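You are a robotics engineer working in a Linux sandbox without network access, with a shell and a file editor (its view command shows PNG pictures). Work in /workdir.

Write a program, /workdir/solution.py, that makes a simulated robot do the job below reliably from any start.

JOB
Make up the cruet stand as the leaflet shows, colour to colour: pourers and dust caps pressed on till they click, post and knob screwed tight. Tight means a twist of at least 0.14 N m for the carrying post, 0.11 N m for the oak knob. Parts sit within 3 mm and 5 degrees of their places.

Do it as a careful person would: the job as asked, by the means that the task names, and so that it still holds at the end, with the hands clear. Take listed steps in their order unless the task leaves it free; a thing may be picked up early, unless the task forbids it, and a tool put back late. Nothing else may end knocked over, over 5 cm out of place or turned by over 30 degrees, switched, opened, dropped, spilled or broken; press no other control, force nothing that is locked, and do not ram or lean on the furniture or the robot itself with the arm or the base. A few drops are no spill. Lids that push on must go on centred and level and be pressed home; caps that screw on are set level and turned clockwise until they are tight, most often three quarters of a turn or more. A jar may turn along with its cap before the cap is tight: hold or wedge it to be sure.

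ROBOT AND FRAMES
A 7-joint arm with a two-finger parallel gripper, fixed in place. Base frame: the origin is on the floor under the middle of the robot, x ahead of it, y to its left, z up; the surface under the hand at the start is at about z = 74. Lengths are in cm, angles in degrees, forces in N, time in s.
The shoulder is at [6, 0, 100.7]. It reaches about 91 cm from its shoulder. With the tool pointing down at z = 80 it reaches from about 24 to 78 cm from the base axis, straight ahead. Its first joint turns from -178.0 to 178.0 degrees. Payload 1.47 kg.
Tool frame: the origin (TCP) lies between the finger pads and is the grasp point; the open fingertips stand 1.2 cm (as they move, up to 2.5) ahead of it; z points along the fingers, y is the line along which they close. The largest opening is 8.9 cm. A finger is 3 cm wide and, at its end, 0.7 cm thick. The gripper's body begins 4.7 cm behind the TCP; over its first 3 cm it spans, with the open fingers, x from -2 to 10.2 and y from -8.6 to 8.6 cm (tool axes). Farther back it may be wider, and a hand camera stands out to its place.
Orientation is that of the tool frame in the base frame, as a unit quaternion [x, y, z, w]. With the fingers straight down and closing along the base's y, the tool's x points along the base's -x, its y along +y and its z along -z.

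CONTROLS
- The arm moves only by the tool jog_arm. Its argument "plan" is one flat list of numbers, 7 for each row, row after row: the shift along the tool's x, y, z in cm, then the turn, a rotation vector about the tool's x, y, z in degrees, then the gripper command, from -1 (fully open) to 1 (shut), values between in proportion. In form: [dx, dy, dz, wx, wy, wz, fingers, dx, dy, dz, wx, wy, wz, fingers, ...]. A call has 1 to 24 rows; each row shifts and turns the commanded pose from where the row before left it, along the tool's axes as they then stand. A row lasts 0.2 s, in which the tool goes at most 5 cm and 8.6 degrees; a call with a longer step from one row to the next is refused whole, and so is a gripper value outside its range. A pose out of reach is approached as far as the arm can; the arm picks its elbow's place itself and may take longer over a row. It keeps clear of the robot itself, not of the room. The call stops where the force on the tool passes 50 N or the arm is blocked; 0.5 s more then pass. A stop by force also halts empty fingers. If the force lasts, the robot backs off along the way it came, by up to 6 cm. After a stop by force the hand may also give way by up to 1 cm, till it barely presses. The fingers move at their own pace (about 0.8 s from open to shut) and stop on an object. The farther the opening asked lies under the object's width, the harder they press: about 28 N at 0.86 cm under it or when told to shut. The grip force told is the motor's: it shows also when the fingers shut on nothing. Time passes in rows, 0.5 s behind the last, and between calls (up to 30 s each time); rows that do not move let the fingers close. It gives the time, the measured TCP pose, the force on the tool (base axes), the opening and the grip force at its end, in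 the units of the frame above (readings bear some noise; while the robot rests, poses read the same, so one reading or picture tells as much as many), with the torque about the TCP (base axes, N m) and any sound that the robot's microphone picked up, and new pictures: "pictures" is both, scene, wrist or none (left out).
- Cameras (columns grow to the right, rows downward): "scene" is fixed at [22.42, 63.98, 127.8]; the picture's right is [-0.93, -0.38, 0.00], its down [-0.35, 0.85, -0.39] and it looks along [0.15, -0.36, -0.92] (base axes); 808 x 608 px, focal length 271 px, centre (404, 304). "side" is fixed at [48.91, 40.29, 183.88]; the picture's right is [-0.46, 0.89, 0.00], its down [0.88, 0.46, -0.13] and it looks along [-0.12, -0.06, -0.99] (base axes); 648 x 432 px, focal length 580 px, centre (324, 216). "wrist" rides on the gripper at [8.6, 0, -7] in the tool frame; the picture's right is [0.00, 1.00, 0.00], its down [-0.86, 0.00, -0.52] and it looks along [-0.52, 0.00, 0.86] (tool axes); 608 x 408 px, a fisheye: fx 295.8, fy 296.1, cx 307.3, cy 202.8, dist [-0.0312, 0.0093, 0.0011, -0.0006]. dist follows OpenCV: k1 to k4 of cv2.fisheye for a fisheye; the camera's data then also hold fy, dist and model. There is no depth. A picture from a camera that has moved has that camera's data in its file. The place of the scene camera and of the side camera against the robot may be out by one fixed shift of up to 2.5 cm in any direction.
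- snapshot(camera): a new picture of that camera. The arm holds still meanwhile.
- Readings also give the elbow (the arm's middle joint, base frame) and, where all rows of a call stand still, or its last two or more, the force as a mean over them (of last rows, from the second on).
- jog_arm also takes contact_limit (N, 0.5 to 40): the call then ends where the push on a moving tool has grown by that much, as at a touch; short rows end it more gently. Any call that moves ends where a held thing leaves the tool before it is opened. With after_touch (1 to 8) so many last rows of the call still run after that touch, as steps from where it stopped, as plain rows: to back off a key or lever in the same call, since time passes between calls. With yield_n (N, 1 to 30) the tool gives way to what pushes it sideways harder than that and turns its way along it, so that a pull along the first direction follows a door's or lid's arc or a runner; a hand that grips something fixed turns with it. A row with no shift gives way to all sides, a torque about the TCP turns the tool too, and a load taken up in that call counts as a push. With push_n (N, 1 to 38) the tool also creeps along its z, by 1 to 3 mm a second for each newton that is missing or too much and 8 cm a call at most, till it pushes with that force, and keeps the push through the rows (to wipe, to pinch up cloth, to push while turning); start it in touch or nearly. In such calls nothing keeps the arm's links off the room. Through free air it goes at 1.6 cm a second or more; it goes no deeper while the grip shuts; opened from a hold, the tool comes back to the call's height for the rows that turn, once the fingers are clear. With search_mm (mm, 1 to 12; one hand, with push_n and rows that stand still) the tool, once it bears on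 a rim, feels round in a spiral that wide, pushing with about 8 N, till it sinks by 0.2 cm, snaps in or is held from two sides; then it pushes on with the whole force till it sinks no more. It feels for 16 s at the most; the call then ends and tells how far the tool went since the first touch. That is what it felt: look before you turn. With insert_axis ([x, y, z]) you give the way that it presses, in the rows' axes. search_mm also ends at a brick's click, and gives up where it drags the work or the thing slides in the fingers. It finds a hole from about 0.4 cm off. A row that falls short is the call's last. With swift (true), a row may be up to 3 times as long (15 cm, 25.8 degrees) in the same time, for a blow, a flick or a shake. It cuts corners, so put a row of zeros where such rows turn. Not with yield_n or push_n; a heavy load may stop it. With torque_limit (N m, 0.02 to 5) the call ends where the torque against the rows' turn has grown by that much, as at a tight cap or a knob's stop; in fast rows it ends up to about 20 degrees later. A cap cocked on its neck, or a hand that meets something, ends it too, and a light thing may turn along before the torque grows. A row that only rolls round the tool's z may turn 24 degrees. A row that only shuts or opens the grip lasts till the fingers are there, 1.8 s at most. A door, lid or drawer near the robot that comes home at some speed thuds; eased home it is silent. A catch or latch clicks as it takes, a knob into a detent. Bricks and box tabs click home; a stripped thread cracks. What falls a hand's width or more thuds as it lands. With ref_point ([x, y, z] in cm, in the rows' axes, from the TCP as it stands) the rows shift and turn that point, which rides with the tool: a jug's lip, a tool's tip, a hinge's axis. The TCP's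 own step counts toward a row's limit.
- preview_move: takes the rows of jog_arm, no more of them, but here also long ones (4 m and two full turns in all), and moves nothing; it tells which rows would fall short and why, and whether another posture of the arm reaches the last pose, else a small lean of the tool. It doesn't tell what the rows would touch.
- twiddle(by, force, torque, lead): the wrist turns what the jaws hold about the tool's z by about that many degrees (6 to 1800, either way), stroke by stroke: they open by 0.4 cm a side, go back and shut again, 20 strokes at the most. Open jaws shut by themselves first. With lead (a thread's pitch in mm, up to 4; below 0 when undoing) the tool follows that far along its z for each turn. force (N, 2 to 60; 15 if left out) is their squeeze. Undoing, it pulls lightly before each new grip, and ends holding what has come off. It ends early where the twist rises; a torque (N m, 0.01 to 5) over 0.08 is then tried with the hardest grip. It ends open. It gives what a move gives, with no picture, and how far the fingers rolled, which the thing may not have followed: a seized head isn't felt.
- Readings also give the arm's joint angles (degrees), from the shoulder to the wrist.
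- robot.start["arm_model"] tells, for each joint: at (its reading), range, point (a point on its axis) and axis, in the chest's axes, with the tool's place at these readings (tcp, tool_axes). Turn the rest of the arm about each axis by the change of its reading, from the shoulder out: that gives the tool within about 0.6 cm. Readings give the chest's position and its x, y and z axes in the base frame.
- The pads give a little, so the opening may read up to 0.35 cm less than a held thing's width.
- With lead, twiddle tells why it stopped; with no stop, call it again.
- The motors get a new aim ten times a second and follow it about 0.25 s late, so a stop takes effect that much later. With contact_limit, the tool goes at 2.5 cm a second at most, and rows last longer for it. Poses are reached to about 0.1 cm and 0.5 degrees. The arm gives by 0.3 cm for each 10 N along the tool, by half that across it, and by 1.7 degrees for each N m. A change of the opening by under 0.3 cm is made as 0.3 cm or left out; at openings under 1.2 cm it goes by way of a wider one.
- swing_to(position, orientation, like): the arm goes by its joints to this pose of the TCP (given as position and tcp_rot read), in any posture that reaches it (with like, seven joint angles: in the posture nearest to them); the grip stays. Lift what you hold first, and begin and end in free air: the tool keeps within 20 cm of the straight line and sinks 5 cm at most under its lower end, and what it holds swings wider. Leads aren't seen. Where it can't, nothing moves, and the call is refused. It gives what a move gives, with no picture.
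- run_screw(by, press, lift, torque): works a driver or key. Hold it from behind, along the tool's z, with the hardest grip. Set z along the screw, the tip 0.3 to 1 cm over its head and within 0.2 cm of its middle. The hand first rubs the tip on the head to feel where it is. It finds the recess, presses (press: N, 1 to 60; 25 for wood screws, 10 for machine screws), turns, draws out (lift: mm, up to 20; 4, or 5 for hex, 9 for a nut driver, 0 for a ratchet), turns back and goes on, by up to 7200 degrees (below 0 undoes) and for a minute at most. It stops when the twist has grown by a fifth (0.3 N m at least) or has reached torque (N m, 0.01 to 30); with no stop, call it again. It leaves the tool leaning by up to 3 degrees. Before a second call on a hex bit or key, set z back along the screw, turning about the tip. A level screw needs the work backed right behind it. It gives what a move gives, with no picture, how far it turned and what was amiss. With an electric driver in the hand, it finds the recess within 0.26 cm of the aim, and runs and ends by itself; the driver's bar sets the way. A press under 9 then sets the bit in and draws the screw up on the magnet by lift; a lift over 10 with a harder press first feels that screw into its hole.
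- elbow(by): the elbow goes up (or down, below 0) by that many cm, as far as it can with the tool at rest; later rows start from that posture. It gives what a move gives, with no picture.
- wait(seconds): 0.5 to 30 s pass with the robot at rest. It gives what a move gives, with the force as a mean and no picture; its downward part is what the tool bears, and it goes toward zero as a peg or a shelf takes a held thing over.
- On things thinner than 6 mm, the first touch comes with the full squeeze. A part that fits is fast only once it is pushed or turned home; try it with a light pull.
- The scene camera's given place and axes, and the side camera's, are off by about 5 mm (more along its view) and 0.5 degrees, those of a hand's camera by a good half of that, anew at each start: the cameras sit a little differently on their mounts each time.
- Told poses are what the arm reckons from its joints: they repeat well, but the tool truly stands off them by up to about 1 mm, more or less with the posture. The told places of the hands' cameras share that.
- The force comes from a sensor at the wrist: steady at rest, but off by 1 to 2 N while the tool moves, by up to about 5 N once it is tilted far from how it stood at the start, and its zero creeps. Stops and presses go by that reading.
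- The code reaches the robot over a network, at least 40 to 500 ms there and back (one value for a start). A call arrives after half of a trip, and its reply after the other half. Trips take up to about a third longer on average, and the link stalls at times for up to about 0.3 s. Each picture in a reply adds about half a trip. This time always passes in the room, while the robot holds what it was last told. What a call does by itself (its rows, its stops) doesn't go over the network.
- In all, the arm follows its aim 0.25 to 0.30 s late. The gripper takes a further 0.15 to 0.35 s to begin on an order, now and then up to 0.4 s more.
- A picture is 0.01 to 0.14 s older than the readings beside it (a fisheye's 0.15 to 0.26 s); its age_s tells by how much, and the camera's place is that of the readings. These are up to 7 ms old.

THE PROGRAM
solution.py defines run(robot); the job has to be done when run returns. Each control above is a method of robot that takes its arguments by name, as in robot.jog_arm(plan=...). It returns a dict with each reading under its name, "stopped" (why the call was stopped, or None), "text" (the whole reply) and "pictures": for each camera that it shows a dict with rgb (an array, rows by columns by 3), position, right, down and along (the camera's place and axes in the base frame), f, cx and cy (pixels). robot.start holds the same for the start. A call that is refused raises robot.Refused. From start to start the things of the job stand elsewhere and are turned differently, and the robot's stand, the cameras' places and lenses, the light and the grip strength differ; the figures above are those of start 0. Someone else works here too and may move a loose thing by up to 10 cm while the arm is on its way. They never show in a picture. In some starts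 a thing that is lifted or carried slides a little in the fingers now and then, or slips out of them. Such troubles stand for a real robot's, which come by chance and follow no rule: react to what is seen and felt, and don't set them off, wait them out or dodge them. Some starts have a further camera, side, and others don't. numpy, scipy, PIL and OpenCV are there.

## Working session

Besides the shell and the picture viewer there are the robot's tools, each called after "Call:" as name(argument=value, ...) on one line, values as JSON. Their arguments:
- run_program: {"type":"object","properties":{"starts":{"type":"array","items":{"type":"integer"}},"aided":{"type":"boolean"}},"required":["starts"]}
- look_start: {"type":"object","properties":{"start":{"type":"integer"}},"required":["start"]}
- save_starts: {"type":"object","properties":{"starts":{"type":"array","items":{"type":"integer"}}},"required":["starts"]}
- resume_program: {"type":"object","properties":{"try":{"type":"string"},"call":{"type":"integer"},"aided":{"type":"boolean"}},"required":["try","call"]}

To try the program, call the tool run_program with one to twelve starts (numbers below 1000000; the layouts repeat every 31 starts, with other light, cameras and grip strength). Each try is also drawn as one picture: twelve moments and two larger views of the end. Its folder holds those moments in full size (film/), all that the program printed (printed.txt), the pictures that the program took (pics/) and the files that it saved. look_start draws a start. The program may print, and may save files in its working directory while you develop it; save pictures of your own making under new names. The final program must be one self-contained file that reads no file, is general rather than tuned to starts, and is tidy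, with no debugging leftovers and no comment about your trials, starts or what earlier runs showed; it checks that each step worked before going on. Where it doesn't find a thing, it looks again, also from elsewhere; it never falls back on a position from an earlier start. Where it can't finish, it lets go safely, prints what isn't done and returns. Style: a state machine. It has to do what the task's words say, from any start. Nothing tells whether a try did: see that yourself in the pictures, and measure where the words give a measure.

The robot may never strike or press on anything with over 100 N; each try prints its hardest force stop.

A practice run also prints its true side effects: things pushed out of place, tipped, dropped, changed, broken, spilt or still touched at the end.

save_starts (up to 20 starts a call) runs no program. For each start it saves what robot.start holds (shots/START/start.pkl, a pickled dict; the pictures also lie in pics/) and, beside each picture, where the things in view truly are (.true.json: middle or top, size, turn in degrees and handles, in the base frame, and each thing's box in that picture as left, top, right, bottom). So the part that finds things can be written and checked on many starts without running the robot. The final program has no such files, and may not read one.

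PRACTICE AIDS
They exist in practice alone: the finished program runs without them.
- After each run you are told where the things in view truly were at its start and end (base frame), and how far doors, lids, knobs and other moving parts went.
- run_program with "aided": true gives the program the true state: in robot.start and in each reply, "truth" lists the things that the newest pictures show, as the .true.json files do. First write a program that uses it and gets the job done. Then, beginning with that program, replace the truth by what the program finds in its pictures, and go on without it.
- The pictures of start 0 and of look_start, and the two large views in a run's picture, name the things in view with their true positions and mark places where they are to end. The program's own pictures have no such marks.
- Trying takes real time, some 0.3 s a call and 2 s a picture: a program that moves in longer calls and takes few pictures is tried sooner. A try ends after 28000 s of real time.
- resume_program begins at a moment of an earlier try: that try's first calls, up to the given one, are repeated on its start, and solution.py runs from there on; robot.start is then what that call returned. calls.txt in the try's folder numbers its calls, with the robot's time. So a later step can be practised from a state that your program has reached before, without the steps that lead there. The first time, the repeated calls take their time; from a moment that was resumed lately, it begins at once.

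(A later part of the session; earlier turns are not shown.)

```bash
cd /workdir && ls && cat build.sh && wc -l src/* && cat tmp/opt2.py tmp/hook_tall.py
```

```text
bias.py
build.sh
cal.py
dbg.py
dev.py
dims.py
drops.py
ed.py
exp1.py
exp_drop.py
fix0.npy
fix3.npy
fixes.pkl
held.py
hook_drop.py
hook_slip.py
leaf.py
lib0.py
maps.pkl
mkfix.py
offline.py
p
pics
resume.py
runs
s.sh
shots
sm.py
solution.py
src
src_v1
st2.py
start0
stats.py
t1.py
t2.py
t3.py
t4.py
tmp
tools.py
#!/bin/bash
cd /workdir; cat src/[a-z]_*.py $1 > solution.py; python -c "import ast;ast.parse(open('/workdir/solution.py').read())"; wc -l solution.py
   74 src/a_head.py
  211 src/b_vision.py
  295 src/c_parts.py
  146 src/d_room.py
  248 src/e_table.py
  117 src/f_arm.py
  199 src/g_grip.py
  490 src/h_job.py
 1780 total

_SEED=2
_TALL=('post',)
_UNTIL='cruet'

# test only: the post is let go on its way, one cruet is let go tilted; the run ends after the cruets
_JOB=[None]; _rng=[None]; _done=set(); _DATA=[]
_carry=Job.carry
def _c(self):
    p,arm,table=self.part,self.arm,self.table; _JOB[0]=self
    if _rng[0] is None: _rng[0]=np.random.default_rng(int(abs(table.base[0])*10)+_SEED)
    r=_rng[0]
    if p.kind.name in _TALL and p.kind not in _done:
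        _done.add(p.kind)
        cost,tw=self.planner.fit(p,self.grip,self.twist)
        goal=self.grip.pose(at_height(table.place_for(p),p.kind.entry+2),tw)
        way=self.space().way(arm.pose,goal,0.1,2.0) or self.space().way(arm.pose,goal,0.1,1.0)
        poses=np.vstack([between(a,b,3.0) for a,b in zip(way,way[1:]) if not np.allclose(a,b)])
        if p.kind is POST:
            k=int(r.uniform(0.0,0.95)*len(poses))
            arm.follow(list(poses[:k+1]),3.0)
            arm.set_fingers(arm.width+1.0,now=False)
            arm.follow([arm.pose+r.uniform(0.2,1)*(poses[min(k+2,len(poses)-1)]-poses[k])],0.8,rest=3)
        else:
            s=table.free_spots()[r.integers(2)]
            self.move(self.grip.pose(at_height(s,TABLE+3),r.uniform(-100,100)))
            arm.follow([self.grip.poses(at_height(s,TABLE+15),[arm.pose[3]],-30)[0]],1.0,rest=1)
            arm.set_fingers(5)
        _P('t0 FORCED-DROP',p,self.held_foot()); arm.rise(5); arm.set_fingers(0); raise Slipped
    return _carry(self)
_c.__name__='carry'; Job.carry=_c
_see=Table.see_post
def _sp(self,post,views,near=None):
    job=_JOB[0]; ok=_see(self,post,views,near)
    _DATA.append(dict(pics=[v.picture for v in views],fix=job.arm.fix,near=near,truth=list(_TR),state=len(_S)-1,time=job.arm.reply['time'])); _pk.dump(_DATA,open('drops.pkl','wb'))
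    _NOTE.append(f'<see_post {ok} {len(views)}>')
    return ok
Table.see_post=_sp
_TR=[]
_vi=View.__init__
def _v(self,picture,*a):
    self.picture=picture; _vi(self,picture,*a)
    if _JOB[0]:
        t=[t for t in _JOB[0].arm.reply.get('truth') or [] if 'post' in t['name']]
        if t: _TR[:]=t
View.__init__=_v
_choose=Job.choose
def _ch(self):
    if self.table.due() is _KINDS[_UNTIL] or (_UNTIL=='collar' and any(p.fitted and p.kind is CRUET for p in self.table.parts) and not any(p.astray for p in self.table.waiting(CRUET))): return self.finish
    return _choose(self)
_ch.__name__='choose'; Job.choose=_ch
```

Call:
run_program(starts=[26,24,23,20,19,13,21,7], aided=true)

```text
start 26: the program ran to its end; ended at 287 s after 54 calls; force stops 0; side effects: none; picture: runs/048_start26/film.png
truly, at the start (base frame, cm): marble cruet base middle [4.3, 49.2, 76.1], turned 57.0 degrees; olive oil cruet middle [-23.6, 62.3, 80.9], turned -82.0 degrees; cork drip collar middle [8.2, 31.1, 74.5], turned -50.0 degrees; sunflower oil cruet middle [-16.2, 57.1, 80.9], turned 95.0 degrees; cork drip collar middle [40.3, 46.5, 74.5], turned 162.0 degrees; wine vinegar cruet middle [-5.5, 31.6, 80.9], turned -100.0 degrees; cork drip collar middle [25.1, 37.5, 74.5], turned 93.0 degrees; rice vinegar cruet middle [-23.3, 36.5, 80.9], turned -174.0 degrees; cork drip collar middle [48.3, 40.3, 74.5], turned 137.0 degrees; carrying post middle [46.3, 58.0, 84.7], turned -92.0 degrees; green pourer middle [32.0, 58.6, 79.0], turned -2.0 degrees; green dust cap middle [30.7, 40.1, 74.9], turned 116.0 degrees; yellow pourer middle [41.0, 58.2, 79.0], turned -2.0 degrees; yellow dust cap middle [54.8, 36.4, 74.9], turned 96.0 degrees; red pourer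 middle [27.5, 58.8, 79.0], turned -2.0 degrees; red dust cap middle [40.9, 37.8, 74.9], turned -15.0 degrees
truly, at the end (base frame, cm): marble cruet base middle [4.3, 49.1, 76.1], turned 57.0 degrees; olive oil cruet middle [-23.6, 62.3, 80.9], turned -82.0 degrees; cork drip collar middle [8.2, 31.1, 74.5], turned -50.0 degrees; sunflower oil cruet middle [-16.2, 57.1, 80.9], turned 95.0 degrees; cork drip collar middle [40.3, 46.5, 74.5], turned 162.0 degrees; wine vinegar cruet middle [-5.5, 31.6, 80.9], turned -100.0 degrees; cork drip collar middle [25.1, 37.5, 74.5], turned 93.0 degrees; rice vinegar cruet middle [-23.3, 36.5, 80.9], turned -174.0 degrees; cork drip collar middle [48.3, 40.3, 74.5], turned 137.0 degrees; carrying post middle [4.3, 49.1, 87.0], turned -63.0 degrees; green pourer middle [32.0, 58.6, 79.0], turned -2.0 degrees; green dust cap middle [30.7, 40.1, 74.9], turned 116.0 degrees; yellow pourer middle [41.0, 58.2, 79.0], turned -2.0 degrees; yellow dust cap middle [54.8, 36.4, 74.9], turned 96.0 degrees; red pourer middle [27.5, 58.8, 79.0], turned -2.0 degrees; red dust cap middle [40.9, 37.8, 74.9], turned -15.0 degrees
Not done: cruet (blue)
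Not done: cruet (red)
Not done: cruet (yellow)
Not done: cruet (green)
Not done: collar (blue)
Not done: collar (red)
Not done: collar (yellow)
Not done: collar (green)
Not done: pourer (blue)
Not done: pourer (red)
Not done: pourer (yellow)
Not done: pourer (green)
Not done: cap (blue)
Not done: cap (red)
Not done: cap (yellow)
Not done: cap (green)
Not done: knob

start 24: the program ran to its end; ended at 353 s after 77 calls; force stops 0; side effects: none; picture: runs/048_start24/film.png
truly, at the start (base frame, cm): marble cruet base middle [32.3, 50.8, 76.1], turned 39.0 degrees; olive oil cruet middle [38.3, 65.4, 80.9], turned 152.0 degrees; cork drip collar middle [45.6, 33.0, 74.5], turned -100.0 degrees; sunflower oil cruet middle [24.0, 37.6, 80.9], turned 172.0 degrees; cork drip collar middle [38.8, 28.7, 74.5], turned -41.0 degrees; wine vinegar cruet middle [2.5, 67.1, 80.9], turned 131.0 degrees; cork drip collar middle [74.4, 11.1, 74.5], turned 107.0 degrees; rice vinegar cruet middle [8.9, 50.1, 80.9], turned -163.0 degrees; cork drip collar middle [59.1, 16.9, 74.5], turned -85.0 degrees; carrying post middle [65.0, 25.8, 84.7], turned -133.0 degrees; green pourer middle [54.5, 35.5, 79.0], turned -43.0 degrees; green dust cap middle [38.5, 20.4, 74.9], turned 165.0 degrees; yellow pourer middle [61.1, 29.4, 79.0], turned -43.0 degrees; yellow dust cap middle [71.0, 46.2, 74.9], turned 110.0 degrees; red pourer middle [51.2, 38.5, 79.0], turned -43.0 degrees; red dust cap middle [53.9, 1.3, 74.9], turned 97.0 degrees
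truly, at the end (base frame, cm): marble cruet base middle [32.3, 50.8, 76.1], turned 39.0 degrees; olive oil cruet middle [38.3, 65.4, 80.9], turned 152.0 degrees; cork drip collar middle [45.6, 33.0, 74.5], turned -100.0 degrees; sunflower oil cruet middle [24.0, 37.6, 80.9], turned 172.0 degrees; cork drip collar middle [38.8, 28.7, 74.5], turned -41.0 degrees; wine vinegar cruet middle [2.5, 67.1, 80.9], turned 131.0 degrees; cork drip collar middle [74.4, 11.1, 74.5], turned 107.0 degrees; rice vinegar cruet middle [8.9, 50.1, 80.9], turned -163.0 degrees; cork drip collar middle [59.1, 16.9, 74.5], turned -85.0 degrees; carrying post middle [32.3, 50.8, 87.0], turned -93.0 degrees; green pourer middle [54.5, 35.5, 79.0], turned -43.0 degrees; green dust cap middle [38.5, 20.4, 74.9], turned 165.0 degrees; yellow pourer middle [61.1, 29.4, 79.0], turned -43.0 degrees; yellow dust cap middle [71.0, 46.2, 74.9], turned 110.0 degrees; red pourer middle [51.2, 38.5, 79.0], turned -43.0 degrees; red dust cap middle [53.9, 1.3, 74.9], turned 97.0 degrees
Not done: cruet (blue)
Not done: cruet (red)
Not done: cruet (yellow)
Not done: cruet (green)
Not done: collar (blue)
Not done: collar (red)
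Not done: collar (yellow)
Not done: collar (green)
Not done: pourer (blue)
Not done: pourer (red)
Not done: pourer (yellow)
Not done: pourer (green)
Not done: cap (blue)
Not done: cap (red)
Not done: cap (yellow)
Not done: cap (green)
Not done: knob

start 23: the program ran to its end; ended at 355 s after 73 calls; force stops 0; side effects: none; picture: runs/048_start23/film.png
truly, at the start (base frame, cm): marble cruet base middle [32.4, 37.9, 76.1], turned -123.0 degrees; olive oil cruet middle [9.8, 56.0, 80.9], turned -90.0 degrees; cork drip collar middle [53.3, 46.1, 74.5], turned -17.0 degrees; sunflower oil cruet middle [39.6, 55.5, 80.9], turned 33.0 degrees; cork drip collar middle [54.1, 23.5, 74.5], turned 127.0 degrees; wine vinegar cruet middle [24.5, 51.8, 80.9], turned 75.0 degrees; cork drip collar middle [76.0, 34.7, 74.5], turned 136.0 degrees; rice vinegar cruet middle [34.1, 61.0, 80.9], turned 146.0 degrees; cork drip collar middle [47.1, 26.0, 74.5], turned -19.0 degrees; carrying post middle [70.7, 18.5, 84.7], turned -146.0 degrees; green pourer middle [62.7, 30.3, 79.0], turned -56.0 degrees; green dust cap middle [60.4, 12.6, 74.9], turned -108.0 degrees; yellow pourer middle [67.8, 22.8, 79.0], turned -56.0 degrees; yellow dust cap middle [37.2, 20.7, 74.9], turned -133.0 degrees; red pourer middle [60.1, 34.0, 79.0], turned -56.0 degrees; red dust cap middle [60.3, -0.1, 74.9], turned -114.0 degrees
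truly, at the end (base frame, cm): marble cruet base middle [32.4, 37.9, 76.1], turned -123.0 degrees; olive oil cruet middle [9.8, 56.0, 80.9], turned -90.0 degrees; cork drip collar middle [53.3, 46.1, 74.5], turned -17.0 degrees; sunflower oil cruet middle [39.6, 55.5, 80.9], turned 33.0 degrees; cork drip collar middle [52.9, 23.8, 74.5], turned 122.0 degrees; wine vinegar cruet middle [24.5, 51.8, 80.9], turned 75.0 degrees; cork drip collar middle [76.0, 34.7, 74.5], turned 136.0 degrees; rice vinegar cruet middle [34.1, 61.0, 80.9], turned 146.0 degrees; cork drip collar middle [46.5, 26.1, 74.5], turned -26.0 degrees; carrying post middle [32.4, 37.9, 87.0], turned 85.0 degrees; green pourer middle [62.7, 30.3, 79.0], turned -56.0 degrees; green dust cap middle [60.4, 12.6, 74.9], turned -108.0 degrees; yellow pourer middle [67.8, 22.8, 79.0], turned -56.0 degrees; yellow dust cap middle [37.2, 20.7, 74.9], turned -133.0 degrees; red pourer middle [60.1, 34.0, 79.0], turned -56.0 degrees; red dust cap middle [60.3, -0.1, 74.9], turned -114.0 degrees
Not done: cruet (blue)
Not done: cruet (red)
Not done: cruet (yellow)
Not done: cruet (green)
Not done: collar (blue)
Not done: collar (red)
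Not done: collar (yellow)
Not done: collar (green)
Not done: pourer (blue)
Not done: pourer (red)
Not done: pourer (yellow)
Not done: pourer (green)
Not done: cap (blue)
Not done: cap (red)
Not done: cap (yellow)
Not done: cap (green)
Not done: knob

start 20: the program ran to its end; ended at 420 s after 88 calls; force stops 0; side effects: none; picture: runs/048_start20/film.png
truly, at the start (base frame, cm): marble cruet base middle [29.3, 40.8, 76.1], turned 30.0 degrees; olive oil cruet middle [34.6, 59.5, 80.9], turned -98.0 degrees; cork drip collar middle [59.0, 1.7, 74.5], turned -89.0 degrees; sunflower oil cruet middle [10.6, 37.9, 80.9], turned -42.0 degrees; cork drip collar middle [52.5, 12.3, 74.5], turned -105.0 degrees; wine vinegar cruet middle [11.6, 57.8, 80.9], turned -66.0 degrees; cork drip collar middle [42.6, 31.2, 74.5], turned 134.0 degrees; rice vinegar cruet middle [9.6, 70.9, 80.9], turned 131.0 degrees; cork drip collar middle [39.7, 12.5, 74.5], turned 54.0 degrees; carrying post middle [69.4, 21.3, 84.7], turned -133.0 degrees; green pourer middle [58.9, 31.0, 79.0], turned -43.0 degrees; green dust cap middle [30.5, 21.0, 74.9], turned 7.0 degrees; yellow pourer middle [65.5, 24.9, 79.0], turned -43.0 degrees; yellow dust cap middle [62.3, 19.1, 74.9], turned -118.0 degrees; red pourer middle [55.6, 34.1, 79.0], turned -43.0 degrees; red dust cap middle [51.0, 21.7, 74.9], turned 51.0 degrees
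truly, at the end (base frame, cm): marble cruet base middle [29.3, 40.8, 76.1], turned 30.0 degrees; olive oil cruet middle [34.6, 59.5, 80.9], turned -98.0 degrees; cork drip collar middle [59.0, 1.7, 74.5], turned -89.0 degrees; sunflower oil cruet middle [10.6, 37.9, 80.9], turned -42.0 degrees; cork drip collar middle [52.5, 12.3, 74.5], turned -105.0 degrees; wine vinegar cruet middle [11.6, 57.8, 80.9], turned -66.0 degrees; cork drip collar middle [42.6, 31.2, 74.5], turned 134.0 degrees; rice vinegar cruet middle [9.6, 70.9, 80.9], turned 131.0 degrees; cork drip collar middle [39.7, 12.5, 74.5], turned 54.0 degrees; carrying post middle [29.3, 40.8, 87.0], turned 17.0 degrees; green pourer middle [58.8, 31.0, 79.0], turned -39.0 degrees; green dust cap middle [30.5, 21.0, 74.9], turned 7.0 degrees; yellow pourer middle [65.5, 24.9, 79.0], turned -43.0 degrees; yellow dust cap middle [62.6, 17.8, 74.9], turned -122.0 degrees; red pourer middle [55.6, 34.1, 79.0], turned -43.0 degrees; red dust cap middle [51.0, 21.7, 74.9], turned 51.0 degrees
Not done: cruet (blue)
Not done: cruet (red)
Not done: cruet (yellow)
Not done: cruet (green)
Not done: collar (blue)
Not done: collar (red)
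Not done: collar (yellow)
Not done: collar (green)
Not done: pourer (blue)
Not done: pourer (red)
Not done: pourer (yellow)
Not done: pourer (green)
Not done: cap (blue)
Not done: cap (red)
Not done: cap (yellow)
Not done: cap (green)
Not done: knob

start 19: the program ran to its end; ended at 286 s after 56 calls; force stops 0; side effects: none; picture: runs/048_start19/film.png
truly, at the start (base frame, cm): marble cruet base middle [49.4, 21.2, 76.1], turned -89.0 degrees; olive oil cruet middle [32.6, 31.4, 80.9], turned -106.0 degrees; cork drip collar middle [44.6, -2.1, 74.5], turned 161.0 degrees; sunflower oil cruet middle [30.8, 17.7, 80.9], turned -146.0 degrees; cork drip collar middle [34.5, 2.3, 74.5], turned 60.0 degrees; wine vinegar cruet middle [52.2, 37.7, 80.9], turned 95.0 degrees; cork drip collar middle [33.2, -20.6, 74.5], turned -86.0 degrees; rice vinegar cruet middle [64.2, 29.8, 80.9], turned -137.0 degrees; cork drip collar middle [52.7, -25.9, 74.5], turned -38.0 degrees; carrying post middle [65.2, -20.0, 84.7], turned -178.0 degrees; green pourer middle [64.6, -5.7, 79.0], turned -88.0 degrees; green dust cap middle [49.7, 5.8, 74.9], turned 144.0 degrees; yellow pourer middle [64.9, -14.7, 79.0], turned -88.0 degrees; yellow dust cap middle [61.7, -29.1, 74.9], turned 30.0 degrees; red pourer middle [64.4, -1.2, 79.0], turned -88.0 degrees; red dust cap middle [38.6, -9.5, 74.9], turned -4.0 degrees
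truly, at the end (base frame, cm): marble cruet base middle [49.4, 21.1, 76.1], turned -89.0 degrees; olive oil cruet middle [32.6, 31.4, 80.9], turned -106.0 degrees; cork drip collar middle [44.6, -2.1, 74.5], turned 161.0 degrees; sunflower oil cruet middle [30.8, 17.7, 80.9], turned -146.0 degrees; cork drip collar middle [34.5, 2.3, 74.5], turned 60.0 degrees; wine vinegar cruet middle [52.2, 37.7, 80.9], turned 95.0 degrees; cork drip collar middle [33.2, -20.6, 74.5], turned -86.0 degrees; rice vinegar cruet middle [64.2, 29.8, 80.9], turned -137.0 degrees; cork drip collar middle [52.7, -25.9, 74.5], turned -38.0 degrees; carrying post middle [49.4, 21.1, 87.0], turned -130.0 degrees; green pourer middle [64.6, -5.7, 79.0], turned -88.0 degrees; green dust cap middle [49.7, 5.8, 74.9], turned 144.0 degrees; yellow pourer middle [64.9, -14.7, 79.0], turned -88.0 degrees; yellow dust cap middle [61.7, -29.1, 74.9], turned 30.0 degrees; red pourer middle [64.4, -1.2, 79.0], turned -88.0 degrees; red dust cap middle [38.6, -9.5, 74.9], turned -4.0 degrees
Not done: cruet (blue)
Not done: cruet (red)
Not done: cruet (yellow)
Not done: cruet (green)
Not done: collar (blue)
Not done: collar (red)
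Not done: collar (yellow)
Not done: collar (green)
Not done: pourer (blue)
Not done: pourer (red)
Not done: pourer (yellow)
Not done: pourer (green)
Not done: cap (blue)
Not done: cap (red)
Not done: cap (yellow)
Not done: cap (green)
Not done: knob

start 13: the program ran to its end; ended at 397 s after 89 calls; force stops 0; side effects: none; picture: runs/048_start13/film.png
truly, at the start (base frame, cm): marble cruet base middle [4.1, 60.8, 76.1], turned -5.0 degrees; olive oil cruet middle [-16.2, 59.7, 80.9], turned -32.0 degrees; cork drip collar middle [23.7, 33.1, 74.5], turned 107.0 degrees; sunflower oil cruet middle [11.9, 41.4, 80.9], turned 135.0 degrees; cork drip collar middle [26.4, 46.4, 74.5], turned -172.0 degrees; wine vinegar cruet middle [-11.8, 48.7, 80.9], turned 87.0 degrees; cork drip collar middle [28.8, 55.0, 74.5], turned 73.0 degrees; rice vinegar cruet middle [-23.3, 45.4, 80.9], turned 19.0 degrees; cork drip collar middle [35.1, 41.7, 74.5], turned -154.0 degrees; carrying post middle [37.3, 62.5, 84.7], turned -90.0 degrees; green pourer middle [23.0, 62.5, 79.0], turned 0.0 degrees; green dust cap middle [-5.0, 48.4, 74.9], turned -63.0 degrees; yellow pourer middle [32.0, 62.5, 79.0], turned 0.0 degrees; yellow dust cap middle [19.7, 49.0, 74.9], turned 175.0 degrees; red pourer middle [18.5, 62.5, 79.0], turned 0.0 degrees; red dust cap middle [28.7, 69.2, 74.9], turned -86.0 degrees
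truly, at the end (base frame, cm): marble cruet base middle [4.1, 60.8, 76.1], turned -5.0 degrees; olive oil cruet middle [-16.2, 59.7, 80.9], turned -32.0 degrees; cork drip collar middle [23.7, 33.1, 74.5], turned 107.0 degrees; sunflower oil cruet middle [11.9, 41.4, 80.9], turned 135.0 degrees; cork drip collar middle [26.4, 46.4, 74.5], turned -172.0 degrees; wine vinegar cruet middle [-11.8, 48.7, 80.9], turned 87.0 degrees; cork drip collar middle [28.8, 55.0, 74.5], turned 73.0 degrees; rice vinegar cruet middle [-23.3, 45.4, 80.9], turned 19.0 degrees; cork drip collar middle [35.1, 41.7, 74.5], turned -154.0 degrees; carrying post middle [4.1, 60.8, 87.0], turned 3.0 degrees; green pourer middle [23.0, 62.5, 79.0], turned 0.0 degrees; green dust cap middle [-5.0, 48.4, 74.9], turned -63.0 degrees; yellow pourer middle [32.0, 62.5, 79.0], turned 0.0 degrees; yellow dust cap middle [19.7, 49.0, 74.9], turned 175.0 degrees; red pourer middle [18.5, 62.5, 79.0], turned 0.0 degrees; red dust cap middle [28.7, 69.2, 74.9], turned -86.0 degrees
Not done: cruet (blue)
Not done: cruet (red)
Not done: cruet (yellow)
Not done: cruet (green)
Not done: collar (blue)
Not done: collar (red)
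Not done: collar (yellow)
Not done: collar (green)
Not done: pourer (blue)
Not done: pourer (red)
Not done: pourer (yellow)
Not done: pourer (green)
Not done: cap (blue)
Not done: cap (red)
Not done: cap (yellow)
Not done: cap (green)
Not done: knob

start 21: the program ran to its end; ended at 284 s after 54 calls; force stops 0; side effects: none; picture: runs/048_start21/film.png
truly, at the start (base frame, cm): marble cruet base middle [3.9, 56.5, 76.1], turned -5.0 degrees; olive oil cruet middle [-16.7, 67.2, 80.9], turned 133.0 degrees; cork drip collar middle [34.4, 36.6, 74.5], turned 167.0 degrees; sunflower oil cruet middle [-13.0, 34.5, 80.9], turned 77.0 degrees; cork drip collar middle [28.0, 45.0, 74.5], turned 14.0 degrees; wine vinegar cruet middle [-4.5, 36.3, 80.9], turned 105.0 degrees; cork drip collar middle [18.8, 48.6, 74.5], turned -12.0 degrees; rice vinegar cruet middle [-13.0, 42.8, 80.9], turned 34.0 degrees; cork drip collar middle [15.6, 41.2, 74.5], turned 100.0 degrees; carrying post middle [42.8, 62.5, 84.7], turned -90.0 degrees; green pourer middle [28.5, 62.7, 79.0], turned 0.0 degrees; green dust cap middle [19.8, 56.2, 74.9], turned 116.0 degrees; yellow pourer middle [37.5, 62.6, 79.0], turned 0.0 degrees; yellow dust cap middle [56.5, 52.5, 74.9], turned -88.0 degrees; red pourer middle [24.0, 62.7, 79.0], turned 0.0 degrees; red dust cap middle [32.3, 76.4, 74.9], turned -93.0 degrees
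truly, at the end (base frame, cm): marble cruet base middle [3.9, 56.5, 76.1], turned -5.0 degrees; olive oil cruet middle [-16.7, 67.2, 80.9], turned 133.0 degrees; cork drip collar middle [34.4, 36.6, 74.5], turned 167.0 degrees; sunflower oil cruet middle [-13.0, 34.5, 80.9], turned 77.0 degrees; cork drip collar middle [28.0, 45.0, 74.5], turned 14.0 degrees; wine vinegar cruet middle [-4.5, 36.3, 80.9], turned 105.0 degrees; cork drip collar middle [18.8, 48.6, 74.5], turned -12.0 degrees; rice vinegar cruet middle [-13.0, 42.8, 80.9], turned 34.0 degrees; cork drip collar middle [15.6, 41.2, 74.5], turned 100.0 degrees; carrying post middle [3.9, 56.5, 87.0], turned -63.0 degrees; green pourer middle [28.5, 62.6, 79.0], turned -1.0 degrees; green dust cap middle [19.8, 56.2, 74.9], turned 116.0 degrees; yellow pourer middle [37.5, 62.6, 79.0], turned -1.0 degrees; yellow dust cap middle [56.5, 52.5, 74.9], turned -88.0 degrees; red pourer middle [24.0, 62.7, 79.0], turned -1.0 degrees; red dust cap middle [32.3, 76.4, 74.9], turned -93.0 degrees
Not done: cruet (blue)
Not done: cruet (red)
Not done: cruet (yellow)
Not done: cruet (green)
Not done: collar (blue)
Not done: collar (red)
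Not done: collar (yellow)
Not done: collar (green)
Not done: pourer (blue)
Not done: pourer (red)
Not done: pourer (yellow)
Not done: pourer (green)
Not done: cap (blue)
Not done: cap (red)
Not done: cap (yellow)
Not done: cap (green)
Not done: knob

start 7: the program ran to its end; ended at 289 s after 54 calls; force stops 0; side effects: none; picture: runs/048_start7/film.png
truly, at the start (base frame, cm): marble cruet base middle [54.3, 12.8, 76.1], turned -5.0 degrees; olive oil cruet middle [39.5, 28.7, 80.9], turned 76.0 degrees; cork drip collar middle [45.4, -24.0, 74.5], turned -39.0 degrees; sunflower oil cruet middle [55.9, -5.4, 80.9], turned -178.0 degrees; cork drip collar middle [32.1, -27.6, 74.5], turned 105.0 degrees; wine vinegar cruet middle [35.1, 9.3, 80.9], turned 113.0 degrees; cork drip collar middle [42.5, -7.4, 74.5], turned -6.0 degrees; rice vinegar cruet middle [59.8, 32.3, 80.9], turned 168.0 degrees; cork drip collar middle [46.5, -38.0, 74.5], turned 121.0 degrees; carrying post middle [64.9, -39.3, 84.7], turned -167.0 degrees; green pourer middle [61.5, -25.4, 79.0], turned -77.0 degrees; green dust cap middle [40.8, -34.4, 74.9], turned -32.0 degrees; yellow pourer middle [63.6, -34.1, 79.0], turned -77.0 degrees; yellow dust cap middle [32.7, -42.6, 74.9], turned 43.0 degrees; red pourer middle [60.5, -21.0, 79.0], turned -77.0 degrees; red dust cap middle [29.0, -45.9, 74.9], turned -20.0 degrees
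truly, at the end (base frame, cm): marble cruet base middle [54.3, 12.8, 76.1], turned -5.0 degrees; olive oil cruet middle [39.5, 28.7, 80.9], turned 76.0 degrees; cork drip collar middle [45.4, -24.0, 74.5], turned -39.0 degrees; sunflower oil cruet middle [55.9, -5.4, 80.9], turned -178.0 degrees; cork drip collar middle [32.1, -27.6, 74.5], turned 105.0 degrees; wine vinegar cruet middle [35.1, 9.3, 80.9], turned 113.0 degrees; cork drip collar middle [42.5, -7.4, 74.5], turned -6.0 degrees; rice vinegar cruet middle [59.8, 32.3, 80.9], turned 168.0 degrees; cork drip collar middle [46.5, -38.0, 74.5], turned 121.0 degrees; carrying post middle [54.3, 12.8, 87.0], turned -114.0 degrees; green pourer middle [61.5, -25.4, 79.0], turned -77.0 degrees; green dust cap middle [40.8, -34.4, 74.9], turned -32.0 degrees; yellow pourer middle [63.6, -34.1, 79.0], turned -77.0 degrees; yellow dust cap middle [32.7, -42.6, 74.9], turned 43.0 degrees; red pourer middle [60.5, -21.0, 79.0], turned -77.0 degrees; red dust cap middle [29.0, -45.9, 74.9], turned -20.0 degrees
Not done: cruet (blue)
Not done: cruet (red)
Not done: cruet (yellow)
Not done: cruet (green)
Not done: collar (blue)
Not done: collar (red)
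Not done: collar (yellow)
Not done: collar (green)
Not done: pourer (blue)
Not done: pourer (red)
Not done: pourer (yellow)
Not done: pourer (green)
Not done: cap (blue)
Not done: cap (red)
Not done: cap (yellow)
Not done: cap (green)
Not done: knob
```

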